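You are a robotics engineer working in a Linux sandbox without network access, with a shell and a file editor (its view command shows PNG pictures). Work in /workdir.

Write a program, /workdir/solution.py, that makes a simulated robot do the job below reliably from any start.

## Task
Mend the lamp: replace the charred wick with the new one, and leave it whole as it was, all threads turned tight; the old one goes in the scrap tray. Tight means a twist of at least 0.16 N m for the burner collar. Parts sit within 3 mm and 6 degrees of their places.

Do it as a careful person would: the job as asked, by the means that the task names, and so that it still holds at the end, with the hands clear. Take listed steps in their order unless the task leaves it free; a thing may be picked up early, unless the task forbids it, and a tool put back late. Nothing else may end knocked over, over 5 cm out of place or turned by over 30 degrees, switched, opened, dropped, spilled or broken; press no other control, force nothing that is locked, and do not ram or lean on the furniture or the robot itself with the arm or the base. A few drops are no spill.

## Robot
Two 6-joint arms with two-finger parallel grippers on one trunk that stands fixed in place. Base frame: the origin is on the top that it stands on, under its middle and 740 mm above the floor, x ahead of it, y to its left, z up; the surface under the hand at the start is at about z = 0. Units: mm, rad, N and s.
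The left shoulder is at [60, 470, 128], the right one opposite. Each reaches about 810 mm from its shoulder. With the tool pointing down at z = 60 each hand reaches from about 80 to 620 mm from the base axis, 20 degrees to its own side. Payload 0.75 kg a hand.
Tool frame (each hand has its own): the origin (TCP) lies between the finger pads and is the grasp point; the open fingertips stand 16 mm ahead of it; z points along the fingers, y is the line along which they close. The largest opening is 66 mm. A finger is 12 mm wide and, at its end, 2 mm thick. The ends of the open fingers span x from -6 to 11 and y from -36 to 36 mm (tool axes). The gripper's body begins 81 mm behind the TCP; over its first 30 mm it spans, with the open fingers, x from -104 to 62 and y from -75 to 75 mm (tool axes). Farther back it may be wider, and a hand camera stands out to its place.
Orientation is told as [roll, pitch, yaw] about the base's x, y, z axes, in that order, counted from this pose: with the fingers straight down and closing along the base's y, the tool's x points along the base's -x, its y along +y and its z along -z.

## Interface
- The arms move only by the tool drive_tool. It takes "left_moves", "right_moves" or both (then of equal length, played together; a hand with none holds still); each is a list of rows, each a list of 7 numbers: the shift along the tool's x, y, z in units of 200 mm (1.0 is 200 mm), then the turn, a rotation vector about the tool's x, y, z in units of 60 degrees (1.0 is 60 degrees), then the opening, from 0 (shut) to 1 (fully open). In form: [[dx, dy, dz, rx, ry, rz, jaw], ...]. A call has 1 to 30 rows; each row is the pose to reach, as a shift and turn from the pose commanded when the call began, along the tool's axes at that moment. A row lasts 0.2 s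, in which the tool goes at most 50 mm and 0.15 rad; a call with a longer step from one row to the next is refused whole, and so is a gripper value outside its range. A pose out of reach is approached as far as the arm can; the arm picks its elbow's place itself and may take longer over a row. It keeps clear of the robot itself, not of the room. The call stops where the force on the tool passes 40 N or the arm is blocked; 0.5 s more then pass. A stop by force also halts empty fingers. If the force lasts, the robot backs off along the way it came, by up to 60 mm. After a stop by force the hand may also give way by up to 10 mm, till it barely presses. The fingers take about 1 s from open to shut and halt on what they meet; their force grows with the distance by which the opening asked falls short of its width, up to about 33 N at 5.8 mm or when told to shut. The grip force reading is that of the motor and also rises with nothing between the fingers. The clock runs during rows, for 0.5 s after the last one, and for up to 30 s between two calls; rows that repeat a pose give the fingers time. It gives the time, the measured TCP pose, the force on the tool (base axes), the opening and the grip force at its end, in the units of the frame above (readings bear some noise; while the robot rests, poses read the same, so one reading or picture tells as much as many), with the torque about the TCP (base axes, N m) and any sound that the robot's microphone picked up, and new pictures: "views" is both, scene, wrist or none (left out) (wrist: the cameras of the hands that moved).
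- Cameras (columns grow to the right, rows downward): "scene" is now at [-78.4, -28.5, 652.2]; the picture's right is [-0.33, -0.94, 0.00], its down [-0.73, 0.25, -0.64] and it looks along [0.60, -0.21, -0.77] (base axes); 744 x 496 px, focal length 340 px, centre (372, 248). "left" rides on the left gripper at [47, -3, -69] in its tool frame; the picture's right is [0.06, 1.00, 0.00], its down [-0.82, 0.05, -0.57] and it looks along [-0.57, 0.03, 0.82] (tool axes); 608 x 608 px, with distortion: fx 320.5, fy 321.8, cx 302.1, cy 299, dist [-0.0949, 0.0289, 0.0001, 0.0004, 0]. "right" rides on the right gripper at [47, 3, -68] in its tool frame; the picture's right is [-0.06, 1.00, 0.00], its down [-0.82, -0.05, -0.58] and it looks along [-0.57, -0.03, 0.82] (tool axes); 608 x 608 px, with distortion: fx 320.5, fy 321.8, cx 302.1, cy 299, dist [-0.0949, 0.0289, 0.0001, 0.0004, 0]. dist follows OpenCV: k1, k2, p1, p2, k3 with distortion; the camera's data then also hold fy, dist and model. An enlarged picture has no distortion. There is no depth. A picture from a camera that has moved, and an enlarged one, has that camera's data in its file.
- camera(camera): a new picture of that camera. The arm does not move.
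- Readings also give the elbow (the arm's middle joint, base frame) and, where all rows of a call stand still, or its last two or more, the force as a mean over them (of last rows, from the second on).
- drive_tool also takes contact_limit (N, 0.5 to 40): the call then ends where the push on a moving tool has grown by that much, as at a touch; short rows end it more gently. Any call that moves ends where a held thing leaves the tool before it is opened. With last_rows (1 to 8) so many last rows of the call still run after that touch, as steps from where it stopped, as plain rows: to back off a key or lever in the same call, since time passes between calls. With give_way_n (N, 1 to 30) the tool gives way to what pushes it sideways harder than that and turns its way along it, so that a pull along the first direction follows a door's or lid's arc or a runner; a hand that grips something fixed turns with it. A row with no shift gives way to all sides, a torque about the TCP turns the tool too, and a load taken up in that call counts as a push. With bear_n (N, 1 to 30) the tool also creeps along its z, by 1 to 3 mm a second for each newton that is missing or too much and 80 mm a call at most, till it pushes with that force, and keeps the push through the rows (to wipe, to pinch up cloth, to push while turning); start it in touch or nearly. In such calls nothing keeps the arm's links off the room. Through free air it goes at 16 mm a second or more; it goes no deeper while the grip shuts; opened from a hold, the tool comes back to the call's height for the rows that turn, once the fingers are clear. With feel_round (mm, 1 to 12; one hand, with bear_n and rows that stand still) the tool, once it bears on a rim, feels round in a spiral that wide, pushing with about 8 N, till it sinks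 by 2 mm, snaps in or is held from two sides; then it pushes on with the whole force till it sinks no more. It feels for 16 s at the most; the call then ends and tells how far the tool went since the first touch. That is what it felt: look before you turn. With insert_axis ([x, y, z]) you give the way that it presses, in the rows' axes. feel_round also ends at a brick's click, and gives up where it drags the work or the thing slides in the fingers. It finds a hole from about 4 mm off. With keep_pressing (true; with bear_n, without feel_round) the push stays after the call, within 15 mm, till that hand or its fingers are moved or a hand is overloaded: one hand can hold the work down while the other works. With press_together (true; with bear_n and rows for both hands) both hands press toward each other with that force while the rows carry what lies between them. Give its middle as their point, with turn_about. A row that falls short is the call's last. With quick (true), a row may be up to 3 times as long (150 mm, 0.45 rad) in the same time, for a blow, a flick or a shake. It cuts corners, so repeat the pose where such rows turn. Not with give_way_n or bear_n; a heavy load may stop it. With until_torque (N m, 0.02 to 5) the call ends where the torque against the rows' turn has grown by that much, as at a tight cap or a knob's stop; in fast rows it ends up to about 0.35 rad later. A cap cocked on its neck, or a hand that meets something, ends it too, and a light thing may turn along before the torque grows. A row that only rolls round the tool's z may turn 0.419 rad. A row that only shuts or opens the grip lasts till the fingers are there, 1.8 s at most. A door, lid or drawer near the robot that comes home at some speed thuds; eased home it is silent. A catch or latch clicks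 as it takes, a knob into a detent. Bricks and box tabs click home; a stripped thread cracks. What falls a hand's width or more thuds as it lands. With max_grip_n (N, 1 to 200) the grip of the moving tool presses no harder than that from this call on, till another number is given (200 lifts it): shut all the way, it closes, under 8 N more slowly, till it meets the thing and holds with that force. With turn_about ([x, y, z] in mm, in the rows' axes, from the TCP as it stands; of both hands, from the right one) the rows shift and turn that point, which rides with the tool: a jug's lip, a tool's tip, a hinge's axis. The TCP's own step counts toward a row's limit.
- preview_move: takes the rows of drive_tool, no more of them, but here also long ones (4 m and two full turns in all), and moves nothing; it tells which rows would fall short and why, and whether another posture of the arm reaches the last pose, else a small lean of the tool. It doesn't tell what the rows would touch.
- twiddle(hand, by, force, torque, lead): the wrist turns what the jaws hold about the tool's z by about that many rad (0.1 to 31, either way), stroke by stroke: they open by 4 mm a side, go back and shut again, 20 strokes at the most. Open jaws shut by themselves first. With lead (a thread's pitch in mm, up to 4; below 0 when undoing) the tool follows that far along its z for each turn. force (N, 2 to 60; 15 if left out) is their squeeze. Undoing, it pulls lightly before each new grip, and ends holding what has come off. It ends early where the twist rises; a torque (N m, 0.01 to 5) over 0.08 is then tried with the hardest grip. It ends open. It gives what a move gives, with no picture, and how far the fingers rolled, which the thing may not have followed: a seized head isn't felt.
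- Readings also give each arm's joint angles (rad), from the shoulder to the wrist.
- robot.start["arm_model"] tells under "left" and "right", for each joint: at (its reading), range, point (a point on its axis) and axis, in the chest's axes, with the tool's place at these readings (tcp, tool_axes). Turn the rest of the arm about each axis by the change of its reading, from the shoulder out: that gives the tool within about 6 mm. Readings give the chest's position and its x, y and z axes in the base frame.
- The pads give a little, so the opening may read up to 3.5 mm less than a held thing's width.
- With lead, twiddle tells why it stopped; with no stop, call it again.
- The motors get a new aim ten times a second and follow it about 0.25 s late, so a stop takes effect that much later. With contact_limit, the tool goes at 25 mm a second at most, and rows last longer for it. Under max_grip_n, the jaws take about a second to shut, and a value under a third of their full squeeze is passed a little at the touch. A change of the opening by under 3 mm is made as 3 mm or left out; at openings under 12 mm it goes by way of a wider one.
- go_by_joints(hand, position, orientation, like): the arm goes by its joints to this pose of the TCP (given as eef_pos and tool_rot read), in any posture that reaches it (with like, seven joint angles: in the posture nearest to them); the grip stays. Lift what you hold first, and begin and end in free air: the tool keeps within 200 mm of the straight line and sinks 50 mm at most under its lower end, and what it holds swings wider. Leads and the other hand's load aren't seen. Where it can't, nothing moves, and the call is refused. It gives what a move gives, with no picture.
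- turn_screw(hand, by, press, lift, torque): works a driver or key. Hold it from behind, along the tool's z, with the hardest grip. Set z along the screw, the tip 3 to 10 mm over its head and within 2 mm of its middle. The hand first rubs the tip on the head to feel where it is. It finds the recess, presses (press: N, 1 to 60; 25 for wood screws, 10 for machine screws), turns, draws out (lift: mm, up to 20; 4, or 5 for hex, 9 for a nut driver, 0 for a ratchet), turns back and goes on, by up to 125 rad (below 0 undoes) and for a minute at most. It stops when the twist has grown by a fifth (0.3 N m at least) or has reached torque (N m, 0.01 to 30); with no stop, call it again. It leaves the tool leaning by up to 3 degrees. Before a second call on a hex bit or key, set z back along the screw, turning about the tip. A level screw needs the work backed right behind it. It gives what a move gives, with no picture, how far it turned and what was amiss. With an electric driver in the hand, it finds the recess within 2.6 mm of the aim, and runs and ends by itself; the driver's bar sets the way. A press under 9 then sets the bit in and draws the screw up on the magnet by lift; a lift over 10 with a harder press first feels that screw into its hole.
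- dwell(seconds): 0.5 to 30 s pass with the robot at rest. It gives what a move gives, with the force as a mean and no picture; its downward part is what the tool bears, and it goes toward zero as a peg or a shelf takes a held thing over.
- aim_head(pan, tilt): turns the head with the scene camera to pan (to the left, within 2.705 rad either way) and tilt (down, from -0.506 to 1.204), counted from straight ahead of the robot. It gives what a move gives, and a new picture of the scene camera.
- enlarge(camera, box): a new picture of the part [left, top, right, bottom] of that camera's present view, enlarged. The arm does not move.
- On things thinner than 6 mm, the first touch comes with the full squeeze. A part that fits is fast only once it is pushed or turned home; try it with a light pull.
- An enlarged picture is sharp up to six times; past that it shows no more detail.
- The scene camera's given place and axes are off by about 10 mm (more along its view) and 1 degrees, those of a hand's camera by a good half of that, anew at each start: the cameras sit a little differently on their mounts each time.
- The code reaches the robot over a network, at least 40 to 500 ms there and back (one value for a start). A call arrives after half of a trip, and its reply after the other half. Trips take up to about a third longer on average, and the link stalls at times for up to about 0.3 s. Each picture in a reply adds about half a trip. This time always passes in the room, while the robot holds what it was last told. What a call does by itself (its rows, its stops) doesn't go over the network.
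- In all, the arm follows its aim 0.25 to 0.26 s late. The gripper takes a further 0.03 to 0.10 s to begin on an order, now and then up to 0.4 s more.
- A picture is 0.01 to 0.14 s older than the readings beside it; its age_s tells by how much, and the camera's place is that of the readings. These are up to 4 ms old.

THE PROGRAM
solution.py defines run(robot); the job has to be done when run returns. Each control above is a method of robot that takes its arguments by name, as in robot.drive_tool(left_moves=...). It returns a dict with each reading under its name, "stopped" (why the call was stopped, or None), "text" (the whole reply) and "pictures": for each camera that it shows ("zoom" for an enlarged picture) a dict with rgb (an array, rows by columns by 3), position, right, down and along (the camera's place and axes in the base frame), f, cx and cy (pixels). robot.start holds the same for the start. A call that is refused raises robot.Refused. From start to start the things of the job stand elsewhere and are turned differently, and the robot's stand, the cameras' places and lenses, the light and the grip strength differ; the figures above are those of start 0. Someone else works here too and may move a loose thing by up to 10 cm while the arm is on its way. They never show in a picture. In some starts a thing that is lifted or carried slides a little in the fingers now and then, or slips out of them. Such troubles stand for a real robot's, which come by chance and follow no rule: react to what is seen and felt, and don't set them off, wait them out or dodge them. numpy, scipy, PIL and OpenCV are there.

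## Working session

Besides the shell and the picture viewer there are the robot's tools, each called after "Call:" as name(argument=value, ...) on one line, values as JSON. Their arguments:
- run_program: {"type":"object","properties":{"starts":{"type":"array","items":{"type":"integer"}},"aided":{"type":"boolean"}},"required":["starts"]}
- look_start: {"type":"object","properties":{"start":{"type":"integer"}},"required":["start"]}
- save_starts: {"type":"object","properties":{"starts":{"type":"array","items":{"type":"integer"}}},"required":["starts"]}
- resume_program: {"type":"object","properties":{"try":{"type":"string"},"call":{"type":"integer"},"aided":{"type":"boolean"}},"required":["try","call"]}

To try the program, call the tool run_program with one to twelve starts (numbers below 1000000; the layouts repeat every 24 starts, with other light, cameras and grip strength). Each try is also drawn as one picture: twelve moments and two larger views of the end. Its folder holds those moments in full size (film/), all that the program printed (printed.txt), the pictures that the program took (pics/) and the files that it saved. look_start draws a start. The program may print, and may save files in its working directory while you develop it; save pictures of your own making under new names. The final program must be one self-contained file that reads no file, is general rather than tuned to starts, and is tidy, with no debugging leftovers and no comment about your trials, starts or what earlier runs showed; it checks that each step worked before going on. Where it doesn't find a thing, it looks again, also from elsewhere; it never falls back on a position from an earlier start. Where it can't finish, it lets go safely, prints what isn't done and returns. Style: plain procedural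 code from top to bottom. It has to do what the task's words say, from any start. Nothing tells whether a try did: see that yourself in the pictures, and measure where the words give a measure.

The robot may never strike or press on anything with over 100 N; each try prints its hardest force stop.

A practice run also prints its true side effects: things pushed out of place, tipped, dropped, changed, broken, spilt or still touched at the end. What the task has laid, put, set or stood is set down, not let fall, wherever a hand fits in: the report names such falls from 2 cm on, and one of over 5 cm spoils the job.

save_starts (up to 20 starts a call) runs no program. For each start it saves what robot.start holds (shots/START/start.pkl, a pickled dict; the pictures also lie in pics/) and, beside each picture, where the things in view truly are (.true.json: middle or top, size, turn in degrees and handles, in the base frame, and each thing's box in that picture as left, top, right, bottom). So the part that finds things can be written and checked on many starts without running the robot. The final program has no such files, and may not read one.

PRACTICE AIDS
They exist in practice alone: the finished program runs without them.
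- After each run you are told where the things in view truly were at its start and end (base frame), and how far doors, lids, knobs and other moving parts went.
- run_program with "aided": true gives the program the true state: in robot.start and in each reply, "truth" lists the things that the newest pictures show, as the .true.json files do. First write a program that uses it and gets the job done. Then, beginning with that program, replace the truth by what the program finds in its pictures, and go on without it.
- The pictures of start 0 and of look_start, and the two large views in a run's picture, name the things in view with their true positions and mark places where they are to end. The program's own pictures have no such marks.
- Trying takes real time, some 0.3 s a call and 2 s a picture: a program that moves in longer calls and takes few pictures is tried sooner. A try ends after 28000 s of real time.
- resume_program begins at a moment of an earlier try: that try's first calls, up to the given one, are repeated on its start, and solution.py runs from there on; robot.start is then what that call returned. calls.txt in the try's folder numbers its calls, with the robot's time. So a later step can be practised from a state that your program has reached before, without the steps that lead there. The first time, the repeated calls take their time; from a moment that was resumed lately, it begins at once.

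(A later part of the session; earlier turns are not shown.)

```bash
cd /workdir/src; cat g_handle.py x1.py dev.py ex.py; cat ../tools/mk.sh ../tools/lib.py ../tools/v.py ../tools/fr2.py
```

```text
# ---------------------------------------------------------------- choosing hands, grips and places

def planned_grip(name, pitch):
    """A part's origin and axis in the tool frame when it is gripped as it should be."""
    a = posture("left", UP, pitch).T @ UP
    return np.array([float(name != "collar"), 0.0, 8.0]) - a * PARTS[name].grip, a


def grip_of(name):
    return S.things[name].o, S.things[name].a


def hold_pose(hand, grip, o, spin, up=UP):
    """The tool's pose at which a part in this grip stands with its origin at o."""
    axes = posture(hand, o, 0, spin)
    axes = swing_onto(axes @ grip[1], up) @ axes
    return o - axes @ grip[0], axes


def seat_of(name, host):
    """The height of a part's origin when it rests on the lamp, in the block or in the tray."""
    if host == "lamp":
        return THREAD_START if name == "collar" else PARTS[name].seat
    return BLOCK_SEAT if host == "block" else TRAY_FLOOR


def site_of(name, host):
    """A part's place on a host: its origin there and the height of what it has to be lifted over."""
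    top = max(height + SHAPES[shape].top for shape, height in pile(host) if shape != shape_of(name))
    return SimpleNamespace(host=host, o=S.things[host].o + UP * seat_of(name, host), top=top)


def table_site(o):
    return SimpleNamespace(host=None, o=o, top=30.0)


def present_site(name):
    return table_site(S.things[name].o) if host_of(name) == name else site_of(name, host_of(name))


def spin_at(hand, name, grip, site):
    """The spin at which a hand has most room to work at a site, or None if it can't."""
    best, balls, obstacles = (6.0, None), hand_balls(FULL_OPEN), bodies(name, site.host)
    for spin in (0, 30, -30, 60, -60, 85, -85):
        poses = [hold_pose(hand, grip, o, spin) for o in (site.o - 5 * UP, at(site.o, site.top + HOVER + 3))]
        if all(reachable(hand, *pose) for pose in poses):
            room = min(22, *(clearance(hand, pose, balls, obstacles) for pose in poses))
            best = max(best, (room - abs(spin) / 30, spin), key=lambda choice: choice[0])
            if room >= 22:
                break
    return best[1]


def carrier(name, *sites):
    """A hand and a grip that serve at all the sites, or None."""
    for pitch in PARTS[name].pitches:
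        for hand in sorted(HANDS, key=lambda hand: hand != S.main):
            grip = planned_grip(name, pitch)
            if not held(hand) and all(spin_at(hand, name, grip, site) is not None for site in sites):
                return hand, grip
    return None


def free_sites(name, hands):
    """Bare places on the table with room round them, the handiest for these hands first."""
    places = S.bare[on_table(S.bare, 70)]
    cost = np.linalg.norm(places - S.things["lamp"].o, axis=1)
    for hand in hands:
        reach = np.linalg.norm((places - SHOULDER[hand])[:, :2], axis=1)
        cost += 2 * np.maximum(reach - 430, 0) + 4 * np.maximum(300 - reach, 0)
    for shape, o, _ in bodies(name):
        least = OBSTACLE_RADIUS.get(shape, SHAPES[shape].radius) + SHAPES[shape_of(name)].radius + 30
        wanted = 200 if "chimney" in (name, shape) and o[2] < 50 else least + 30
        away = np.linalg.norm((places - o)[:, :2], axis=1)
        cost += np.where(away < least, np.inf, 5 * np.maximum(wanted - away, 0))
    cost += 5 * np.maximum(170 - np.linalg.norm(places, axis=1), 0)
    return [table_site(places[i]) for i in np.argsort(cost)[:60] if np.isfinite(cost[i])]


def plan_carry(name, goal):
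    """Who takes a part, in what grip, and where to: straight to its goal, or to the table for the other hand."""
    source, target = present_site(name), goal and site_of(name, goal)
    way = target and carrier(name, source, target)
    if way:
        return *way, target
    for site in free_sites(name, HANDS if goal else [S.main]):
        way = carrier(name, source, site)
        if way and (goal is None or carrier(name, site, target)):
            return *way, site
    raise Trouble(f"no hand can carry the {name} to the {goal or 'table'}")


# ---------------------------------------------------------------- picking and placing

def approach(hand, name, grip, site, host, height):
    """Brings the hand over a site, with the grip's origin at a height, till the host shows right below it."""
    for _ in range(5):
        site.o = at(S.things[host].o, site.o[2])
        spin = spin_at(hand, name, grip, site)
        if spin is None:
            raise Trouble(f"the {hand} hand can't get at the {host}")
        take_turn(hand)
        travel(hand, hold_pose(hand, grip, at(site.o, height), spin))
        if find(hand, host) is None:
            search(host)
        elif gap(site.o, S.things[host].o) < 15:
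            return spin
    raise Trouble(f"the {host} keeps moving")


def fit_held(hand, pic, o, a, slack, tilt, spreads=(4, 3, 2, 1.2)):
    """Fits the held part in the tool frame."""
    name, (p, axes) = held(hand), pic["tool"]
    others = [(shape, axes.T @ (origin - p), axes.T @ axis) for shape, origin, axis in bodies(name)]
    return refine(placed(pic, *S.arm[hand].mount), [(shape_of(name), 0.0)], o, a, others, slack, tilt, spreads)


def check_load(hand, pic):
    """Makes sure that the part is still between the fingers, and notes it if it has slid there."""
    name = held(hand)
    thing = S.things[name]
    if width(hand) < PARTS[name].width - 8:
        raise Trouble(f"the {name} slipped out")
    fit = fit_held(hand, pic, thing.seen.o, thing.seen.a, (5, 0.5, 5), (0.7, 5))
    say('load',name,'q %.2f/%.2f'%(fit.quality,thing.seen.quality),fit.o-thing.seen.o,'%.1f'%lean(fit.a,thing.seen.a),'w',width(hand),pose_of(name)[0],tr(name)) #D


def lower_onto(hand, name, grip, spin, heights=(22, 0, 0, 0, 0)):
    """Lowers the open fingers round a part, looking on the way."""
    for above in heights:
        move(hand, hold_pose(hand, grip, pose_of(name)[0] + UP * above, spin), speed=8)
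        if find(hand, host_of(name), 60) is None:
            raise Trouble(f"the {name} is no longer under the hand")
        miss = hold_pose(hand, grip, pose_of(name)[0], spin)[0] - tool(hand)[0]
        say('  miss',miss) #D
        if np.linalg.norm(miss * [1, 1, 0.6]) < 0.9:
            return
    if np.linalg.norm(miss) > 3:
        raise Trouble(f"the fingers didn't get round the {name}")


def close_on(hand, name, force):
    set_jaws(hand, 0, force)
    if abs(width(hand) - PARTS[name].width) > 4:
        raise Trouble(f"the fingers closed to {width(hand):.0f} mm on the {name}")


def take_over(hand, name):
    """Notes how a part that has just been gripped sits in the fingers."""
    pic, thing = look(hand), S.things[name]
    (o, a), (p, axes) = pose_of(name), pic["tool"]
    thing.on, thing.o, thing.a = hand, axes.T @ (o - p), axes.T @ a
    fit = fit_held(hand, pic, thing.o, thing.a, (1.5, 1.5, 0.5), 0.4)
    thing.seen = fit_held(hand, pic, fit.o, fit.a, (5, 0.5, 5), (0.7, 5))
    say('took',name,'w',width(hand),thing.o,'tight',fit.o-thing.o,'%.1f'%lean(fit.a,thing.a),'q',fit.quality,'loose',thing.seen.o-thing.o,'%.1f'%lean(thing.seen.a,thing.a),tr(name)) #D
    thing.o, thing.a = fit.o, fit.a


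def lift(hand, by, speed=6.0):
    p, axes = tool(hand)
    move(hand, (p + UP * by, axes), speed)


def pick(hand, name, grip):
    site = present_site(name)
    calibrate(hand)
    set_jaws(hand, FULL_OPEN)
    summit = max(site.top, site.o[2] + SHAPES[shape_of(name)].top)
    spin = approach(hand, name, grip, site, host_of(name), summit + HOVER + 8 - PARTS[name].grip)
    if name == "collar" and site.host == "lamp":
        unscrew(hand)
    else:
        lower_onto(hand, name, grip, spin)
        close_on(hand, name, PARTS[name].force)
        take_over(hand, name)
    lift(hand, site.top + HOVER - pose_of(name)[0][2])
    check_load(hand, look(hand))


def sink(hand, pose):
    """Goes slowly down to a pose; returns how far above it the tool stays."""
    move(hand, pose, speed=2.5, free=False)
    look(hand)
    return tool(hand)[0][2] - pose[0][2]


def set_down(hand, name, o, spin):
    """Lowers the held part till it bears on something near o; returns the height of its origin there."""
    move(hand, hold_pose(hand, grip_of(name), o + 6 * UP, spin), speed=5, free=False)
    for depth in (-2.5, 0, 2, 4, 6, 8, 10):
        short = sink(hand, hold_pose(hand, grip_of(name), o - depth * UP, spin))
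        st(hand,'set down',name,depth,short,pose_of(name)[0]-o) #D
        if short > 2.0:
            follow(hand, [S.arm[hand].q], free=False)
            return pose_of(name)[0][2]
    raise Trouble(f"the {name} found nothing to stand on")


def let_go(hand, name, on, o, top):
    """Opens the fingers and draws them up, clear of a height."""
    set_jaws(hand, FULL_OPEN)
    add_thing(name, o, on)
    lift(hand, max(top + HOVER + 16 - tool(hand)[0][2], 0), speed=10)


def align(hand, name, host, height, spin, aside=0.0):
    """Brings the held part's foot onto a host's axis at a height, by what the camera shows of both."""
    for _ in range(4):
        o, a = pose_of(host)
        pose = hold_pose(hand, grip_of(name), o + a * height + aside * unit(at(tool(hand)[1][:, 0], 0)), spin, a)
        miss = pose_of(name)[0] - (pose[0] + pose[1] @ S.things[name].o)
        say('align',name,height,miss) #D
        if np.linalg.norm(miss[:2]) < 0.45 and abs(miss[2]) < 2:
            break
        move(hand, pose, speed=5)
        pic = look(hand)
        fit = fit_thing(pic, host, o)
        say('host',fit.quality,fit.o-o,lean(fit.a)) #D
        if fit.quality > LOOKS[host][5]:
            S.things[host].o, S.things[host].a = fit.o, fit.a
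        check_load(hand, pic)


def thread(hand, name, host, entry, spin):
    """Gets the held part's foot past an entry, trying a little to either side where it meets a rim."""
    for aside in (0, 1, -1, 2, -2, 3, -3):
        align(hand, name, host, entry + 4, spin, aside)
        o, a = pose_of(host)
        shift = aside * unit(at(tool(hand)[1][:, 0], 0))
        short = sink(hand, hold_pose(hand, grip_of(name), o + a * (entry - 5) + shift, spin, a))
        st(hand,'entry',name,entry,aside,'short',short,tr(name)) #D
        if short < 2.2:
            return
        lift(hand, 4, speed=3)
    raise Trouble(f"the {name} doesn't go onto the {host}")


def put(hand, name, site):
    part, host = PARTS[name], site.host
    top = max(site.top, site.o[2] + SHAPES[shape_of(name)].top)
    if host is None:
        spin = spin_at(hand, name, grip_of(name), site)
        travel(hand, hold_pose(hand, grip_of(name), at(site.o, site.top + HOVER), spin))
    else:
        spin = approach(hand, name, grip_of(name), site, host, site.top + HOVER)
    check_load(hand, look(hand))
    for entry in {"lamp": part.entries, "block": (BLOCK_TOP,)}.get(host, ()):
        thread(hand, name, host, entry, spin)
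    o = site.o if host is None else site_of(name, host).o
    height = set_down(hand, name, o, spin)
    if host in ("lamp", "block"):
        let_go(hand, name, host, UP * seat_of(name, host), top)
    else:
        let_go(hand, name, host, at(pose_of(name)[0], height), top)
    find(hand, host_of(name))
    say('PUT',name,host,height-o[2],tr(name),tr('lamp')) #D


def bring(name, goal):
    for _ in range(4):
        hand, grip, site = plan_carry(name, goal)
        say('PLAN',name,goal,hand,round(lean(grip[1],-UP)),site.host,site.o) #D
        was = S.things[name].on, S.things[name].o
        try:
            pick(hand, name, grip)
        except Trouble as trouble:
            say('TROUBLE',trouble) #D
            let_go(hand, name, *was, 160)
            say(tr(name))
            continue
        put(hand, name, site)
        if site.host == goal:
            return
    raise Trouble("x")


# ---------------------------------------------------------------- the collar's thread

def roll(hand, degrees, step=19.0):
    """Turns the wrist alone, anticlockwise from above; returns the twist that stays on it in N m."""
    arm, count = S.arm[hand], int(np.ceil(abs(degrees) / step))
    change = -SIDE[hand] * np.radians(degrees) * np.eye(6)[5]
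    send(hand, [arm.aim + change * (k + 1) / count for k in range(count)])
    return WRIST_STIFFNESS * ((arm.aim[5] - arm.q[5]) * np.sign(change[5]) - FRICTION_LAG[5])


def spin_of(hand):
    return -SIDE[hand] * np.degrees(S.arm[hand].q[5] + S.arm[hand].errors[5])


def grip_collar(hand, spin, force):
    """Takes a new hold of the collar's ring with the wrist at a spin."""
    set_jaws(hand, FULL_OPEN)
    roll(hand, spin - spin_of(hand))
    lower_onto(hand, "collar", planned_grip("collar", 0), spin, (0, 0, 0))
    close_on(hand, "collar", force)


def unscrew(hand):
    """Turns the collar till it comes free, and ends holding it."""
    collar = S.things["collar"]
    lower_onto(hand, "collar", planned_grip("collar", 0), 0)
    for stroke in range(14):
        grip_collar(hand, -STROKE / 2, 30 if stroke == 0 else PARTS["collar"].force)
        twist = roll(hand, 20, step=4)
        st(hand,'undo',stroke,twist,tr('collar'),tr('lamp')) #D
        roll(hand, STROKE - 20 if stroke < 6 else STROKE / 2 - 20)
        collar.o = UP * min(collar.o[2] + THREAD_PITCH * STROKE / 360, THREAD_START)
        if stroke >= 6:
            find(hand, "lamp", 40)
            take_over(hand, "collar")
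            return
def start(robot):
    S.robot, S.readings, S.arm, S.things, S.leaflet = robot, robot.start, {}, {}, None
    for hand in HANDS:
        set_up_arm(hand)
        calibrate_mount(hand)
    survey()
def job(robot):
    start(robot)
    for name,goal in (('chimney',None),('gallery',None),('spreader','block'),('collar',None),('old wick','tray'),('new wick','lamp'),('collar','lamp')):
        bring(name,goal)


import pickle
LOG=[]; TRUTH={}; TAG=['']; OUT=[]
_command=command
def note_truth(r):
    for t in r.get('truth') or []:
        if 'centre' in t: TRUTH[t['name']]=t
def snap():
    import copy
    return copy.deepcopy({k:v for k,v in vars(S).items() if k not in ('robot','readings','scene')})
def command(name,**kw):
    before=snap()
    r=_command(name,**kw); note_truth(r)
    pics={c:dict(p,rgb=cv2.imencode('.jpg',p['rgb'],[1,97,cv2.IMWRITE_JPEG_SAMPLING_FACTOR,cv2.IMWRITE_JPEG_SAMPLING_FACTOR_444])[1]) for c,p in r.get('pictures',{}).items() if 'rgb' in p}
    import sys
    f=sys._getframe(1); chain=[]
    while f and f.f_code.co_name!='run': chain.append(f.f_code.co_name); f=f.f_back
    LOG.append(dict(name=name,tag=TAG[0],chain='<'.join(chain),kw=kw,text=r.get('text'),pics=pics,state={k:v for k,v in S.readings.items() if k not in('pictures','text','truth')},truth=dict(TRUTH),S=before))
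    if r.get('stopped'): say('STOPPED',name,r['stopped'])
    if r.get('sound') or r.get('sounds'): say('SOUND',r.get('sound'),r.get('sounds'))
    return r
def say(*a):
    np.set_printoptions(suppress=True,precision=2,linewidth=200)
    OUT.append('[%d %.0fs] '%(len(LOG),S.readings['t'])+' '.join(('%.2f'%x if isinstance(x,float) else str(x.round(1)).replace('  ',' ') if isinstance(x,np.ndarray) else str(x)) for x in a))
def save():
    pickle.dump(LOG,open('log.pkl','wb')); open('say.txt','w').write('\n'.join(OUT)+'\n')
    pickle.dump(dict(S=snap(),state={k:v for k,v in S.readings.items() if k not in('pictures','text','truth')},truth=TRUTH),open('end.pkl','wb'))
NAMES={'lamp':'oil lamp base','tray':'scrap tray','block':'spreader block','new wick':'new wick','old wick':'charred wick','chimney':'glass chimney','gallery':'chimney gallery','collar':'burner collar','spreader':'flame spreader'}
def T(n):
    t=TRUTH.get(NAMES[n])
    return np.full(3,np.nan) if t is None else np.array([*t['centre'][:2],t['foot_top_z'][0]],float)
def tr(n):
    t=TRUTH.get(NAMES[n]); return '' if t is None else 'true %s y%d t%d'%(T(n).astype(int),t['yaw'],t['tilt'])
def st(h,*tag):
    r=S.readings; q=S.arm[h].q
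    say(*tag,tool(h)[0],'F',np.array(r[h+'_wrist_force']),'Tz',r[h+'_torque'][2],'spin %.1f lag %.0f'%(np.degrees(q[5])*SIDE[h],1000*(S.arm[h].aim[5]-q[5])*SIDE[h]),'w',r[h+'_grip_width'],r[h+'_finger_force'])


def run(robot):
    try: note_truth(robot.start); job(robot)
    except Exception:
        import traceback; say(traceback.format_exc())
    save()
#!/bin/bash
cd /workdir/src; cat a_const.py a2_shapes.py b_geom.py c_see.py d_arm.py e_world.py f_find.py g_handle.py "$@" > ../solution.py; python3 -m py_compile ../solution.py
import sys,pickle,numpy as np,cv2,types,glob,copy
sys.path.insert(0,'/workdir/tools')
np.set_printoptions(suppress=True,precision=2,linewidth=200)
CORE=['a_const.py','a2_shapes.py','b_geom.py','c_see.py','d_arm.py','e_world.py','f_find.py']
def build(*files):
    import os
    files=files or [f for f in CORE+['g_handle.py','h_job.py'] if os.path.exists('/workdir/src/'+f)]
    Z=types.ModuleType('Z')
    src=''.join(open('/workdir/src/'+f).read() for f in files)
    src=''.join(l for l in src.splitlines(True) if not l.rstrip().endswith('#D'))
    open('/tmp/z.py','w').write(src)
    exec(compile(src,'/tmp/z.py','exec'),Z.__dict__); return Z
NAMES={'lamp':'oil lamp base','tray':'scrap tray','block':'spreader block','new wick':'new wick','old wick':'charred wick','chimney':'glass chimney','gallery':'chimney gallery','collar':'burner collar','spreader':'flame spreader'}
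def T(e,n):
    t=e['truth'].get(NAMES[n])
    return np.full(3,np.nan) if t is None else np.array([*t['centre'][:2],t['foot_top_z'][0]],float)
def rdir(run): return sorted(glob.glob(f'/workdir/runs/{run}*'))[-1]
def load(run): return pickle.load(open(rdir(run)+'/log.pkl','rb'))
def raw(e):
    c,p=next(iter(e['pics'].items())); return dict(p,rgb=cv2.imdecode(p['rgb'],1)) if p['rgb'].ndim<3 else p
def enter(Z,e):
    """state as it was at this call; returns its picture"""
    vars(Z.S).update(copy.deepcopy(e['S'])); Z.S.readings=e['state']; Z.S.scene=None
    if not e['pics']: return None
    h=e['kw'].get('camera','scene')
    if h=='scene': return Z.prepared(raw(e))
    pic=Z.in_world(h,raw(e)); Z.S.arm[h].q=pic['q']; return pic
def overlay(pic,e,w=None,scale=1,box=None,text=''):
    im=cv2.resize(pic['rgb'],None,fx=scale,fy=scale,interpolation=cv2.INTER_CUBIC).copy()
    for i,(x,y) in enumerate(e['uv'] if e else []):
        c=(255,0,255) if w is None else ((0,255,0) if w[i]>.3 else (255,0,0))
        cv2.circle(im,(int(((x+.5)*scale-.5)*16),int(((y+.5)*scale-.5)*16)),14,c,-1,cv2.LINE_AA,4)
    if box is not None: im=im[int(box[1]*scale):int(box[3]*scale),int(box[0]*scale):int(box[2]*scale)].copy()
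    cv2.putText(im,text,(3,20),0,.7,(0,255,255),2,cv2.LINE_AA)
    return im
def sheet(ims,cols,w,out='/workdir/view/a.png'):
    ims=[cv2.resize(i,(w,int(i.shape[0]*w/i.shape[1])),interpolation=cv2.INTER_AREA) for i in ims]
    H=max(i.shape[0] for i in ims); rows=(len(ims)+cols-1)//cols
    M=np.zeros((H*rows,w*cols,3),np.uint8)
    for k,i in enumerate(ims): M[(k//cols)*H:(k//cols)*H+i.shape[0],(k%cols)*w:(k%cols+1)*w]=i
    cv2.imwrite(out,M[...,::-1])
def shot(s):
    import json
    th={}
    for c in ('scene','left','right'):
        for t in json.load(open(f'/workdir/shots/{s}/pics/000_{c}.true.json'))['things']:
            if 'centre' in t: th[t['name']]=t
    return pickle.load(open(f'/workdir/shots/{s}/start.pkl','rb')),th
"""v.py run:k[:name] ... -> pictures at calls with the fit of a thing"""
from lib import *
Z=build(); ims=[]; cache={}
for a in sys.argv[1:]:
    run,k,*n=a.split(':'); L=cache.setdefault(run,None) or load(run); cache[run]=L
    k=int(k)-1
    while not L[k]['pics']: k-=1
    pic=enter(Z,L[k]); f=None
    if n:
        n=n[0].replace('_',' '); t=Z.S.things[n]
        if t.on in Z.HANDS:
            f=Z.fit_held(t.on,pic,t.o,t.a,(5,.5,5),(.7,5))
        else: f=Z.fit_thing(pic,n,t.o)
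        print(a,k+1,'q %.2f'%f.quality,f.o-t.o,len(f.weights))
    ims.append(overlay(pic,f and f.edges,f and f.weights,text='%s %d'%(run[-2:],k+1)))
sheet(ims,min(4,len(ims)),480 if len(ims)>2 else 608)
from lib import *
Z=build()
def jac(h,q):
    p,R,_=Z.forward(h,q); J=[]
    for d in np.eye(6)*1e-5:
        p1,R1,_=Z.forward(h,q+d); w=Z.rotvec(R1@R.T); J.append(np.r_[p1-p-np.cross(w,p-[280,100,300]),w*1000]/1e-5/1000)
    return np.array(J).T
for run in sys.argv[1:]:
    L=load(run); D=[]
    for k,e in enumerate(L[:-1]):
        if e['text'] and 'stopped' in e['text'][-300:]: break
        a=e['S']['arm'].get('left'); b=L[k+1]['S']['arm'].get('left')
        if e['name']=='camera' and e['kw']['camera']=='left' and a.lesson is not None and 'unscrew' not in e['chain']:
            D.append((b.q,a.aim-b.q,a.lesson[1],b.q-a.lesson[0]))
    for model in ('const','load','load+twist'):
        A=[];y=[];J=[];K=[]
        for k,(q,z,w,mv) in enumerate(D):
            Ji=np.linalg.inv(jac('left',q)); fore=np.sin(q[1]+q[2]); l2=np.sin(q[1]+.197)+.6*fore-1; l5=np.sin(q[1]+q[2]+q[4])
            for j in range(6):
                if w[j]==0 or mv[j]*w[j]<.002: continue
                e=np.eye(6)[j]; r=[*e,*(e*w[j])]
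                if model!='const': r+=[e[1]*l2,e[1]*l2*w[1],e[2]*(fore-1),e[4]*l5,e[4]*abs(l5)*w[4]]
                if 'twist' in model: r+=list(Ji[j])
                A.append(r); y.append(z[j]*1000); J.append(j)
        A=np.array(A);y=np.array(y);J=np.array(J)
        x=np.linalg.solve(A.T@A+np.eye(A.shape[1])*.04,A.T@y); r=y-A@x
        print(run,model,'rms',np.array([r[J==j].std() for j in range(6)]).round(1),'x',x.round(1))
```

View /workdir/start0/pics/000_scene.png

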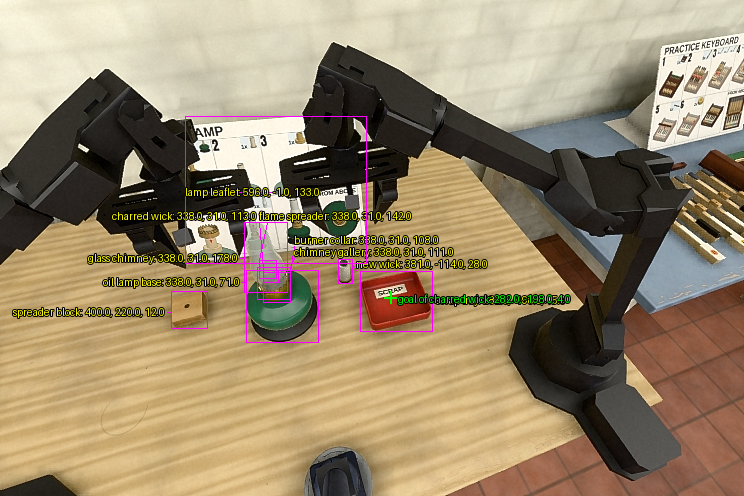

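```bash
cd /workdir; ls runs; cat runs/016_start25/say.txt | cut -c1-220
```

```text
003_start3
004_start3
005_start0
006_start0
006_start13
006_start8
007_start1
008_start1
009_start1
010_start1
011_start1
012_start1
013_start24
013_start25
013_start26
013_start27
013_start28
013_start29
013_start30
013_start31
013_start32
013_start33
013_start34
013_start35
014_start24
014_start25
015_start24
016_start24
016_start25
[5 5s] survey lamp 0.66 [232.1 120.5  0.1] true [238  98   0] y-91 t0
[5 5s] survey tray 1.51 [ 355. -210.  0.] true [ 349 -234    0] y-94 t0
[6 5s] survey block 0.72 [341.9 245.6  0. ] true [350 220   0] y-90 t0
[7 5s] survey new wick 0.67 [164.7 -45.9 -0.1] true [168 -67   0] y-29 t0
[9 11s] view left (180, 280, 10, 45) 0.59 [ -2.8 -29.1 -0.5] 0.97
[11 18s] view left (180, 280, 10, -45) 0.64 [-0.2 -0.3 -3.6] 1.44
[13 22s] view left (30, 300, 25, 0) 0.49 [-0.7 0.3 0.7] 0.42
[15 24s] view left (120, 200, 25, 0) 0.63 [ 0.1 -0.5 0.9] 0.31
[15 24s] PLAN chimney None left 20 None [360. 460.  0.]
[18 30s] find left lamp 0.52 [-0.4 0.7 0.4] 0.33 [231.7 121.2  0.4] true [238  98   0] y-91 t0
[20 33s] find left lamp 0.52 [ 0.2 -0.1 0.7] 0.31 [231.9 121.1  1.1] true [238  98   0] y-91 t0
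[20 33s]   miss [ -0.6 -0.6 -21.3]
[22 35s] find left lamp 0.51 [-0.2 -0.2 0. ] 0.34 [231.7 120.9  1.2] true [238  98   0] y-91 t0
[22 35s]   miss [-0.4 -0.5 0.4]
[24 38s] took chimney w 41.30 [ 37.6 -0.5 108.9] tight [ 0.4 0.1 -0.2] 0.3 q 0.38 loose [ 0.7 -0.1 -0.3] 0.4 true [239  98 103] y-91 t0
[26 42s] load chimney q 0.35/0.38 [ 0.4 0.3 -0.2] 0.2 w 41.20 [230.9 123.2 178.6] true [238  99 177] y-91 t0
[28 47s] load chimney q 0.25/0.38 [ 0.2 0.5 -0. ] 0.2 w 41.20 [357.6 457.  49.7] true [367 435  49] y-29 t1
[31 52s] set down chimney -2.50 -1.29 [-0.3 -2.3 1.2] [356.7 458.9 116.3] F [0.3 1.7 2.4] Tz 0.00 spin -5.8 lag -6 w 41.20 14.00
[33 54s] set down chimney 0 0.82 [ 2.1 -2.8 0.9] [358.3 458.5 115.9] F [0.4 0.8 3.1] Tz 0.04 spin -6.0 lag -0 w 41.20 14.30
[35 56s] set down chimney 2 2.69 [ 3.6 -3.6 0.7] [359.2 457.7 115.8] F [ 3.1 -1.  7.3] Tz -0.01 spin -5.4 lag -9 w 41.20 14.00
[39 61s] find left chimney 0.30 [-1.1 -1.1 -0.6] 0.38 [362.4 455.5 -0.2] true [372 433   0] y-29 t0
[39 61s] PUT chimney None 0.40 true [372 433   0] y-29 t0 true [238  98   0] y-91 t0
[39 61s] PLAN gallery None left 12 None [100. 160.  0.]
[41 66s] view left (0, 205, 0, 0) 0.64 [ 0. -0.7 -0.9] 0.18
[43 70s] view left (0, 205, 0, 85) 0.62 [-0.5 -0.5 -1.2] 0.47
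[45 77s] view left (0, 205, 0, -85) 0.64 [ 0.2 -0.6 -1.3] 0.27
[48 82s] find left lamp 0.63 [ 0.2 -0.6 -0.7] 0.05 [231.8 120.3  0.5] true [238  98   0] y-91 t0
[50 85s] find left lamp 0.59 [-0. -0.3 0.7] 0.06 [231.8 120.  1.2] true [238  98   0] y-91 t0
[50 85s]   miss [ -0.1 -0.6 -21.2]
[52 88s] find left lamp 0.57 [0.2 0.1 0.1] 0.04 [232. 120.1  1.2] true [238  98   0] y-91 t0
[52 88s]   miss [-0.2 1.1 -0.5]
[54 89s] find left lamp 0.57 [-0.1 -0.  0. ] 0.05 [231.9 120.  1.3] true [238  98   0] y-91 t0
[54 89s]   miss [0. 0.3 0.1]
[56 91s] took gallery w 57.30 [ 3.3 -0. 18.5] tight [0.7 0.1 0.1] 0.3 q 0.66 loose [0.8 0.1 0.4] 0.9 true [238  99  99] y-91 t0
[58 95s] load gallery q 0.62/0.67 [-0.2 -0.1 -0.2] 1.0 w 57.30 [231.8 121.3 177.4] true [238  99 176] y-91 t0
[60 101s] load gallery q 0.64/0.67 [-0.4 -0.1 0.1] 1.1 w 57.30 [102.1 160.  50.5] true [108 139  48] y-50 t1
[63 106s] set down gallery -2.50 0.10 [ 2.5 -0.2 2.6] [102.5 159.8 21.6] F [-0.3 -1.1 4.1] Tz 0.08 spin -76.0 lag 10 w 57.30 14.60
[65 108s] set down gallery 0 1.52 [ 3. -0.8 1.5] [103. 159.3 20.6] F [0.1 0.1 7.6] Tz 0.03 spin -76.2 lag 10 w 57.30 14.60
[67 110s] set down gallery 2 3.42 [ 2.9 -1.3 1.4] [102.9 158.8 20.5] F [ 0.3 2.3 11.3] Tz 0.08 spin -76.3 lag 8 w 57.10 14.60
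[71 114s] find left gallery 0.60 [ 0.3 0.7 -0.4] 0.08 [105. 159.  1.1] true [111 139   0] y-49 t0
[71 114s] PUT gallery None 1.53 true [111 139   0] y-49 t0 true [238  98   0] y-91 t0
[71 114s] PLAN spreader block left 0 block [341.9 245.6  6. ]
[74 120s] find left lamp 0.65 [-0.  0.2 -1. ] 0.11 [231.9 120.3  0.2] true [238  98   0] y-91 t0
[76 122s] find left lamp 0.66 [-0.2 0.  0.1] 0.13 [231.7 120.3  0.4] true [238  98   0] y-91 t0
[76 122s]   miss [ -0.7  0.3 -22. ]
[78 124s] find left lamp 0.67 [0.3 0. 0.3] 0.09 [232. 120.3  0.7] true [238  98   0] y-91 t0
[78 124s]   miss [-0.7 -0.4 -1.2]
[80 126s] find left lamp 0.67 [-0.1 -0.1 -0. ] 0.07 [231.9 120.2  0.6] true [238  98   0] y-91 t0
[80 126s]   miss [-0.4 0.1 -0.3]
[82 129s] took spreader w 27.00 [ 1.5 -0.2 43.4] tight [ 0.5 0.2 -0.5] 0.1 q 0.70 loose [ 0.9 0.2 -0.8] 0.7 true [238  98 123] y-91 t0
[84 132s] load spreader q 0.64/0.72 [-0.1 -0.1 0.3] 0.3 w 27.00 [231.6 121.5 159.2] true [238  99 158] y-91 t0
[86 136s] find left block 0.75 [ 0.9 -2.4 0.2] 0.02 [342.8 243.2  0.2] true [350 220   0] y-90 t0
[87 136s] load spreader q 0.70/0.72 [-0.5 0.  1.9] 2.5 w 27.00 [342.6 246.  45.4] true [350 223  45] y-35 t0
[87 136s] align spreader 28.00 [-0.1 2.8 17.2]
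[89 139s] host 0.49 [ 0.2 -0.2 0.1] 0.00
[89 139s] load spreader q 0.70/0.72 [-0.2 0.1 1.8] 2.8 w 27.00 [343. 242.7 29. ] true [350 220  28] y-36 t0
[89 139s] align spreader 28.00 [ 0.3 -0.5 0.8]
[91 141s] host 0.43 [-0.1 -0.2 0. ] 0.00
[91 141s] load spreader q 0.70/0.72 [-0.2 0.1 1.8] 2.8 w 27.00 [341.7 242.  28.2] true [349 219  28] y-36 t0
[91 141s] align spreader 28.00 [-1. -1.3 -0. ]
[93 142s] host 0.46 [-0.1 -0.4 0. ] 0.00
[93 142s] load spreader q 0.70/0.72 [-0.2 0.  1.7] 2.8 w 27.00 [342.8 242.8 27.7] true [350 220  27] y-36 t0
[93 142s] align spreader 28.00 [ 0. -0.4 -0.5]
[95 145s] entry spreader 24.00 0 short 0.30 true [350 220  19] y-36 t0 [345.3 242.2 62.5] F [ 0.9 -1.  3.6] Tz -0.03 spin -30.6 lag -3 w 27.00 16.20
[98 148s] set down spreader -2.50 0.27 [-0.1 -0.3 2.8] [344.4 242.8 52. ] F [-0.4 0.4 3.2] Tz -0.03 spin -30.6 lag -3 w 27.00 16.40
[100 150s] set down spreader 0 0.58 [ 0.3 -0.4 0.6] [345. 242.6 49.8] F [-6.2 5.3 2.4] Tz -0.07 spin -30.6 lag -3 w 27.00 16.60
[102 152s] set down spreader 2 2.43 [ 1. -1.  0.4] [345.5 242.1 49.6] F [ 2. -0.8 12.9] Tz -0.02 spin -30.6 lag -3 w 27.00 16.40
[106 157s] find left block 0.62 [ 0.8 -0.1 -0.6] 0.07 [343.6 243.1 -0.3] true [350 220   0] y-90 t0
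[106 157s] PUT spreader block 0.88 true [350 220   6] y-36 t0 true [238  98   0] y-91 t0
[106 157s] PLAN collar None left 0 None [380. 80.  0.]
[109 163s] find left lamp 0.66 [ 0.1 0.1 -0.1] 0.20 [231.9 120.3  0.5] true [238  98   0] y-91 t0
[111 166s] find left lamp 0.66 [-0. -0.  0.5] 0.25 [231.9 120.3  1. ] true [238  98   0] y-91 t0
[111 166s]   miss [ 0.3 -0.9 -21. ]
[113 168s] find left lamp 0.66 [-0. -0.3 0.3] 0.26 [231.9 120.1  1.3] true [238  98   0] y-91 t0
[113 168s]   miss [-0.7 -0.6 -0.3]
[115 170s] find left lamp 0.66 [-0. -0. 0.] 0.26 [231.9 120.1  1.4] true [238  98   0] y-91 t0
[115 170s]   miss [-0.7 -0.6 0.2]
[117 172s] find left lamp 0.66 [-0.2 0. -0. ] 0.22 [231.7 120.1  1.3] true [238  98   0] y-91 t0
[117 172s]   miss [-1.  0.3 -0.8]
[119 173s] find left lamp 0.65 [0.3 0.1 0. ] 0.25 [232. 120.2  1.4] true [238  98   0] y-91 t0
[119 173s]   miss [1.1 0.3 0.1]
[123 178s] find left lamp 0.65 [-0.4 -0.3 0.1] 0.29 [231.6 119.9  1.5] true [238  98   0] y-91 t0
[123 178s]   miss [ 0.1 0.4 -0.3]
[125 181s] undo 0 0.20 true [238  98  85] y-80 t0 true [238  98   0] y-91 t0 [233. 120.4 106.2] F [-2.7 4.1 1.5] Tz -0.27 spin 92.2 lag -28 w 51.80 29.90
[130 190s] find left lamp 0.65 [ 0.4 -0.1 0. ] 0.31 [232. 119.8  1.5] true [238  98   0] y-91 t0
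[130 190s]   miss [-0.4 -0.6 0.3]
[132 194s] undo 1 0.01 true [238  98  86] y139 t0 true [238  98   0] y-91 t0 [231.5 119.7 106. ] F [ 5.9 -9.8 -0.5] Tz -0.03 spin 91.0 lag -5 w 53.30 16.70
[137 203s] find left lamp 0.66 [-0.4 -0. -0.1] 0.28 [231.6 119.8  1.4] true [238  98   0] y-91 t0
[137 203s]   miss [ 0.5 -0.2 -0.2]
[139 207s] undo 2 0.00 true [238  98  87] y-2 t0 true [238  98   0] y-91 t0 [231.5 119.7 107.6] F [-0.7 0.3 2.6] Tz -0.02 spin 91.1 lag -4 w 53.60 15.90
[144 216s] find left lamp 0.67 [0.2 0.3 0.1] 0.28 [231.7 120.  1.5] true [238  98   0] y-91 t0
[144 216s]   miss [1.2 0.5 0. ]
[146 218s] find left lamp 0.67 [ 0.1 -0.2 -0.2] 0.31 [231.8 119.8  1.4] true [238  98   0] y-91 t0
[146 218s]   miss [-1.1 -0.4 -0.1]
[148 220s] find left lamp 0.66 [-0.2 -0.2 -0.2] 0.29 [231.6 119.6  1.2] true [238  98   0] y-91 t0
[148 220s]   miss [-1.1 -0.4 0.5]
[150 223s] undo 3 0.01 true [238  98  88] y-142 t0 true [238  98   0] y-91 t0 [232.8 120. 107.8] F [ 1.1 -1.4 0.5] Tz -0.01 spin 91.0 lag -5 w 52.10 15.60
[155 233s] find left lamp 0.66 [0.1 0.3 0.2] 0.27 [231.7 119.8  1.4] true [238  98   0] y-91 t0
[155 233s]   miss [0.4 0.1 0.4]
[157 236s] undo 4 -0.02 true [238  98  89] y78 t0 true [238  98   0] y-91 t0 [230.4 119.7 108.4] F [-1.  2.  0.3] Tz 0.00 spin 90.9 lag -1 w 53.20 16.00
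[162 246s] find left lamp 0.65 [ 0.  0. -0.1] 0.19 [231.8 119.9  1.3] true [238  98   0] y-91 t0
[162 246s]   miss [-0.8 -0.4 -0.6]
[164 247s] find left lamp 0.63 [ 0.1 -0.1 -0. ] 0.20 [231.8 119.8  1.3] true [238  98   0] y-91 t0
[164 247s]   miss [-0.1 -0.4 -0.1]
[166 251s] undo 5 -0.02 true [238  98  90] y-63 t0 true [238  98   0] y-91 t0 [231.3 120. 110.6] F [ 2.3 -1.5 0.3] Tz -0.01 spin 90.9 lag -2 w 53.60 15.80
[171 260s] find left lamp 0.66 [-0.2 -0.2 -0.1] 0.35 [231.6 119.6  1.2] true [238  98   0] y-91 t0
[171 260s]   miss [0.5 0.7 0. ]
[173 264s] undo 6 -0.05 true [238  98  90] y158 t0 true [238  98   0] y-91 t0 [231.3 120. 110.3] F [-1.2 2.2 1.1] Tz 0.00 spin 90.8 lag 2 w 52.40 15.10
[175 266s] find left lamp 0.57 [0.2 0.2 0.1] 0.15 [231.9 119.8  1.3] true [238  98   0] y-91 t0
[176 266s] took collar w 52.40 [ 0.6 0.1 19.1] tight [ 0.1 -0.  0.6] 0.4 q 0.71 loose [0.1 0. 0.7] 0.5 true [238  98  89] y-112 t0
[178 270s] load collar q 0.62/0.71 [-0.1 0. -0. ] 0.3 w 52.40 [232.1 119.9 159.7] true [238  97 158] y-112 t0
[180 274s] load collar q 0.68/0.71 [-0.3 0.  0. ] 0.4 w 52.40 [380.1 80.7 48.7] true [386  58  47] y-99 t0
[183 279s] set down collar -2.50 2.72 [-0.3 -0.8 5.2] [380.2 78.7 24.9] F [-1.8 1.2 1.5] Tz 0.02 spin 0.6 lag 5 w 52.40 15.60
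[187 284s] find left collar 0.57 [ 0.2 0.4 -3.4] 0.20 [379.2 80.5  1.4] true [385  57   0] y-99 t0
[187 284s] PUT collar None 4.89 true [385  57   0] y-99 t0 true [238  98   0] y-91 t0
[187 284s] PLAN old wick tray right 30 tray [ 355. -210.  4.]
[190 293s] view right (180, 290, 5, 0) 0.72 [ 8.3 -33.1 -7.5] 1.53
[192 296s] view right (280, 290, 15, 0) 0.71 [-0.8 1.6 -0.6] 0.61
[194 300s] view right (180, 280, 10, 45) 0.72 [-0.9 -0.3 0.5] 0.10
[196 304s] view right (200, 150, 10, 0) 0.72 [ 0.9 -0.2 -0.1] 0.36
[198 306s] view right (120, 200, 25, 0) 0.73 [ 0.4 -1. -1.1] 0.20
[201 310s] find right lamp 0.74 [-0.6 -1.8 -0.7] 0.23 [231.3 118.  0.6] true [238  98   0] y-91 t0
[203 312s] find right lamp 0.74 [ 0.4 0.1 -0.2] 0.21 [231.7 118.1  0.5] true [238  98   0] y-91 t0
[203 312s]   miss [ -1.  -0.4 -21.4]
[205 314s] find right lamp 0.72 [0.1 0.2 0.3] 0.14 [231.8 118.3  0.8] true [238  98   0] y-91 t0
[205 314s]   miss [-0.6 1.2 0.8]
[207 316s] find right lamp 0.73 [-0.2 -0.2 -0.2] 0.18 [231.6 118.1  0.6] true [238  98   0] y-91 t0
[207 316s]   miss [-1.1 -1.3 -2.4]
[209 318s] find right lamp 0.72 [0. 0.1 0.1] 0.15 [231.6 118.2  0.7] true [238  98   0] y-91 t0
[209 318s]   miss [-1.1 0.9 2.5]
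[211 320s] find right lamp 0.73 [-0.1 -0.1 -0.1] 0.15 [231.5 118.2  0.6] true [238  98   0] y-91 t0
[211 320s]   miss [-0.9 0.2 -1.2]
[213 324s] took old wick w 24.40 [25.  0.6 46.6] tight [-0.2 -0.2 0.1] 0.4 q 0.77 loose [-0.2 -0.2 0.2] 0.5 true [239  98  85] y-91 t0
[215 328s] load old wick q 0.76/0.77 [ 0. -0.1 -0.1] 0.1 w 24.40 [231.1 119.6 155.3] true [238  99 155] y-91 t1
[217 333s] find right tray 1.09 [ 2. 44. 0.] 0.00 [ 357. -166.  0.] true [ 349 -234    0] y-94 t0
[219 336s] find right tray 0.98 [ 2. 20. 0.] 0.00 [ 359. -146.  0.] true [ 349 -234    0] y-94 t0
[221 337s] find right tray 0.81 [-4. 2. 0.] 0.00 [ 355. -144.  0.] true [ 349 -234    0] y-94 t0
[222 337s] load old wick q 0.78/0.77 [ 0.1 -0.1 0.2] 0.2 w 24.20 [ 358.6 -145.6  49.4] true [ 359 -169   47] y-93 t0
[225 344s] set down old wick -2.50 15.87 [ 4.9 10. 18.5] [ 357.6 -138.2  75.2] F [ 1.9 4.5 18.2] Tz 0.18 spin -69.1 lag 5 w 23.80 9.60
[229 348s] find right old wick None None None None true [ 358 -132   -8] y165 t94
[229 348s] PUT old wick tray 17.85 true [ 358 -132   -8] y165 t94 true [238  98   0] y-91 t0
[229 348s] PLAN new wick lamp left 0 lamp [231.5 118.2 85.6]
[233 360s] find left new wick 0.63 [-1.8 0.7 1. ] 0.64 [162.9 -45.1  1. ] true [168 -67   0] y-29 t0
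[235 362s] find left new wick 0.62 [ 0.1 -0.1 0.5] 0.58 [163. -45.2  1.5] true [168 -67   0] y-29 t0
[235 362s]   miss [ 1.5  1.2 -17. ]
[237 364s] find left new wick 0.64 [0. 0. 0.2] 0.54 [163. -45.2  1.7] true [168 -67   0] y-29 t0
[237 364s]   miss [-0.3 -0.5 -2.1]
[239 366s] find left new wick 0.63 [-0.1 0. -0.1] 0.53 [162.9 -45.2  1.6] true [168 -67   0] y-29 t0
[239 366s]   miss [-0.3 -1.1 4.1]
[241 367s] find left new wick 0.64 [-0.1 -0.2 0.1] 0.53 [162.8 -45.3  1.7] true [168 -67   0] y-29 t0
[241 367s]   miss [-0.5 -0.7 0.9]
[243 369s] find left new wick 0.64 [ 0.  0.1 -0.1] 0.53 [162.8 -45.3  1.7] true [168 -67   0] y-29 t0
[243 369s]   miss [-0.6 0. -1.6]
[245 373s] took new wick w 24.40 [ 2.7 0.3 52.5] tight [-0. -0.3 0.2] 0.3 q 0.65 loose [-0. -0.3 0.3] 0.3 true [168 -67   0] y-29 t0
[247 376s] load new wick q 0.67/0.65 [-0.1 -0.1 0.1] 0.1 w 24.40 [162.6 -44.7 48.9] true [168 -67  47] y-29 t0
[249 381s] find left lamp 0.74 [ 0.4 2.5 -0.6] 0.29 [231.9 120.7 -0. ] true [238  98   0] y-91 t0
[250 381s] load new wick q 0.72/0.65 [ 0.2 -0.1 -0.1] 0.2 w 24.40 [231.8 119.3 164.7] true [237  97 164] y-14 t2
[250 381s] align new wick 145 [-0.6 -0.8 19.7]
[252 383s] host 0.76 [-0.2 -0.1 0.1] 0.41
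[252 383s] load new wick q 0.71/0.65 [ 0.3 0. -0.2] 0.2 w 24.40 [229.6 119.1 145. ] true [236  97 144] y-14 t1
[252 383s] align new wick 145 [-2.8 -0.8 -0.1]
[254 385s] host 0.75 [ 0.2 -0.  0.2] 0.37
[254 385s] load new wick q 0.71/0.65 [ 0.3 -0. -0.2] 0.2 w 24.40 [232. 120.2 143.1] true [238  98 143] y-14 t0
[254 385s] align new wick 145 [-0.5 0.3 -2.2]
[256 387s] host 0.76 [ 0.1 0.2 -0.3] 0.39
[256 387s] load new wick q 0.70/0.65 [ 0.3 -0. -0.2] 0.1 w 24.40 [231.6 120.8 146.9] true [238  98 146] y-14 t1
[256 387s] align new wick 145 [-1.  0.8 1.9]
[258 389s] host 0.76 [-0.3 -0.5 0.1] 0.39
[258 389s] load new wick q 0.70/0.65 [ 0.3 -0. -0.2] 0.1 w 24.40 [231.5 120. 146. ] true [238  98 146] y-14 t0
[260 391s] entry new wick 141 0 short 0.15 true [239  97 136] y-14 t0 [233.7 117.6 189. ] F [ 0.4 -0.2 4.1] Tz -0.03 spin 0.7 lag 1 w 24.40 9.80
[263 396s] set down new wick -2.50 -0.29 [ 0.4 -0.1 2.2] [232.8 118.6 140.1] F [-0.1 -1.1 3.4] Tz -0.01 spin 0.7 lag 4 w 24.40 9.60
[265 398s] set down new wick 0 0.35 [ 0.5 -0.4 0.3] [232.7 118.3 138.2] F [ 1. -3.  8.6] Tz -0.01 spin 0.5 lag 1 w 24.40 9.70
[267 400s] set down new wick 2 2.28 [ 0.6 -0.5 0.3] [232.8 118.2 138.1] F [ 1.7 -3.1 13.6] Tz -0.03 spin 0.5 lag 2 w 24.40 9.50
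[271 404s] find left lamp 0.67 [-0.  0.3 0.5] 0.13 [231.6 120.6  0.6] true [238  98   0] y-91 t0
[271 404s] PUT new wick lamp 0.10 true [238  98  85] y-14 t0 true [238  98   0] y-91 t0
[271 404s] PLAN collar lamp left 0 lamp [231.6 120.6 90.9]
[274 409s] find left collar 0.62 [ 0.2 0.2 -0.7] 0.30 [379.5 80.7  0.8] true [385  57   0] y-99 t0
[276 412s] find left collar 0.65 [ 0.1 -0.8 0. ] 0.34 [379.6 79.9  0.8] true [385  57   0] y-99 t0
[276 412s]   miss [ 1.3 -0.2 -21.2]
[278 414s] find left collar 0.66 [-0.2 0.1 0.4] 0.33 [379.4 80.  1.2] true [385  57   0] y-99 t0
[278 414s]   miss [0.8 0.8 1.5]
[280 416s] find left collar 0.65 [ 0.1 -0.2 -0. ] 0.35 [379.6 79.8  1.2] true [385  57   0] y-99 t0
[280 416s]   miss [0.7 0.2 2.9]
[282 418s] find left collar 0.66 [-0.  0.2 0. ] 0.34 [379.6 80.  1.2] true [385  57   0] y-99 t0
[282 418s]   miss [ 0.9 -0.1 1.9]
[284 419s] find left collar 0.64 [0.2 0.1 0.2] 0.28 [379.7 80.1  1.4] true [385  57   0] y-99 t0
[284 419s]   miss [-1.6 2.5 -3.8]
[284 419s] TROUBLE the fingers didn't get round the collar
[286 425s] true [385  57   0] y-99 t0
[286 425s] PLAN collar lamp left 0 lamp [231.6 120.6 90.9]
[289 428s] find left collar 0.62 [ 0.3 -0.1 -0.8] 0.29 [379.6 80.4  0.6] true [385  57   0] y-99 t0
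[291 431s] find left collar 0.64 [ 0.1 -0.4 0.2] 0.30 [379.7 80.  0.8] true [385  57   0] y-99 t0
[291 431s]   miss [ 0.5 -0.3 -22.7]
[293 433s] find left collar 0.65 [-0.1 -0.3 0.3] 0.32 [379.6 79.7  1.1] true [385  57   0] y-99 t0
[293 433s]   miss [ 0.  0.1 -0.3]
[295 435s] took collar w 52.40 [ 0.1 -0.2 18.7] tight [0.3 0.3 0. ] 0.1 q 0.67 loose [0.3 0.3 0. ] 0.1 true [385  57   0] y-99 t0
[297 439s] load collar q 0.69/0.67 [-0.2 -0.  0. ] 0.3 w 52.40 [380.1 80.9 48.7] true [386  58  47] y-99 t0
[299 443s] find left lamp 0.69 [ 0.4 -0.4 -0.3] 0.15 [232. 120.3  0.3] true [238  98   0] y-91 t0
[300 443s] load collar q 0.62/0.67 [-0. -0. -0.1] 0.2 w 52.40 [229.8 120.8 160.7] true [236  99 159] y-112 t0
[300 443s] align collar 145 [-2.4 0.2 15.5]
[302 445s] host 0.69 [-0.1 -0.1 0.5] 0.17
[302 445s] load collar q 0.61/0.67 [ 0.1 0.1 -0.1] 0.2 w 52.40 [232.5 121.1 144.6] true [238  99 143] y-112 t0
[302 445s] align collar 145 [ 0.4 1.3 -1.2]
[304 447s] host 0.67 [-0.2 0.1 -0.3] 0.11
[304 447s] load collar q 0.61/0.67 [ 0.  0. -0.1] 0.2 w 52.40 [232.8 120.5 145.6] true [239  98 144] y-112 t0
[304 447s] align collar 145 [ 1. -0. 0.]
[306 449s] host 0.69 [0.2 0.2 0. ] 0.11
[306 449s] load collar q 0.61/0.67 [ 0.  0. -0.1] 0.2 w 52.40 [232.4 121.1 147.7] true [238  99 146] y-112 t1
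[306 449s] align collar 145 [0.7 0.8 2.2]
[308 451s] host 0.67 [-0.1 -0.3 -0.1] 0.14
[308 451s] load collar q 0.62/0.67 [ 0.  0. -0.1] 0.2 w 52.40 [232.4 120.2 146.5] true [238  98 145] y-112 t0
[310 453s] entry collar 141 0 short -0.83 true [238  99 134] y-112 t1 [232.2 120.9 154.3] F [ 0.3 -1.4 2.8] Tz 0.00 spin 0.8 lag 5 w 52.40 15.60
[310 453s] align collar 136 [ 0.2 0.5 -0.8]
[312 455s] host 0.73 [0.1 0.2 0.5] 0.29
[312 455s] load collar q 0.61/0.67 [ 0.1 0.1 -0.1] 0.1 w 52.40 [232.3 121.2 136.9] true [238  99 135] y-112 t0
[312 455s] align collar 136 [ 0.2 1.4 -0.1]
[314 457s] host 0.67 [ 0. -0.3 -0.3] 0.14
[314 457s] load collar q 0.62/0.67 [ 0.1 0.1 -0.1] 0.1 w 52.40 [233.7 119.7 137.1] true [240  97 136] y-112 t0
[314 457s] align collar 136 [ 1.4 -0.4 0.4]
[316 458s] host 0.68 [-0.2 0.3 0.1] 0.22
[316 458s] load collar q 0.61/0.67 [ 0.1 0.1 -0.1] 0.1 w 52.40 [232.5 119.8 137.1] true [239  97 136] y-112 t0
[316 458s] align collar 136 [ 0.3 -0.5 0.3]
[318 460s] host 0.70 [-0.  0. -0.1] 0.17
[318 460s] load collar q 0.61/0.67 [ 0.1 0.1 -0.1] 0.1 w 52.40 [232.2 120.2 137. ] true [238  98 136] y-112 t0
[320 463s] entry collar 132 0 short -0.13 true [239  98 126] y-112 t0 [232.9 120.5 146.4] F [1.1 1. 1.8] Tz 0.01 spin 0.8 lag 4 w 52.40 16.00
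[323 467s] set down collar -2.50 1.01 [ 0.2 -1.7 3.5] [232. 118.6 113.3] F [-0.4 -2.9 4.5] Tz 0.07 spin 0.9 lag 5 w 51.80 16.50
[325 469s] set down collar 0 0.50 [-0.2 -1.5 0.5] [231.5 118.9 110.3] F [ 0.7 -4.4 5. ] Tz -0.01 spin 0.9 lag 0 w 51.80 16.70
[327 471s] set down collar 2 0.54 [-0.7 -0.4 -1.5] [231.2 119.8 108.3] F [-0.3 -0.2 3. ] Tz -0.01 spin 0.7 lag 3 w 51.80 16.50
[329 473s] set down collar 4 0.11 [-0. -0.7 -3.9] [231.8 119.6 105.9] F [-0.7 -1.3 3. ] Tz 0.06 spin 0.7 lag 8 w 51.80 16.20
[331 475s] set down collar 6 0.18 [ 0.1 -1. -5.8] [232. 119.3 104. ] F [ 1.7 -2.1 3.8] Tz -0.04 spin 1.0 lag 3 w 51.80 16.50
[333 477s] set down collar 8 1.63 [ 0.3 -1.2 -6.4] [232.1 119.1 103.4] F [ 1.4 -2.7 7.5] Tz -0.02 spin 0.9 lag -0 w 51.80 16.70
[335 478s] set down collar 10 3.52 [ 0.4 -1.2 -6.5] [232.1 119.1 103.3] F [ 1.4 -3. 13. ] Tz -0.08 spin 1.0 lag -1 w 51.80 16.80
[339 484s] find left lamp 0.69 [ 0.  0.2 -0.4] 0.08 [231.7 120.7  0.4] true [238  98   0] y-91 t0
[339 484s] PUT collar lamp -6.52 true [238  98  90] y-109 t0 true [238  98   0] y-91 t0
```

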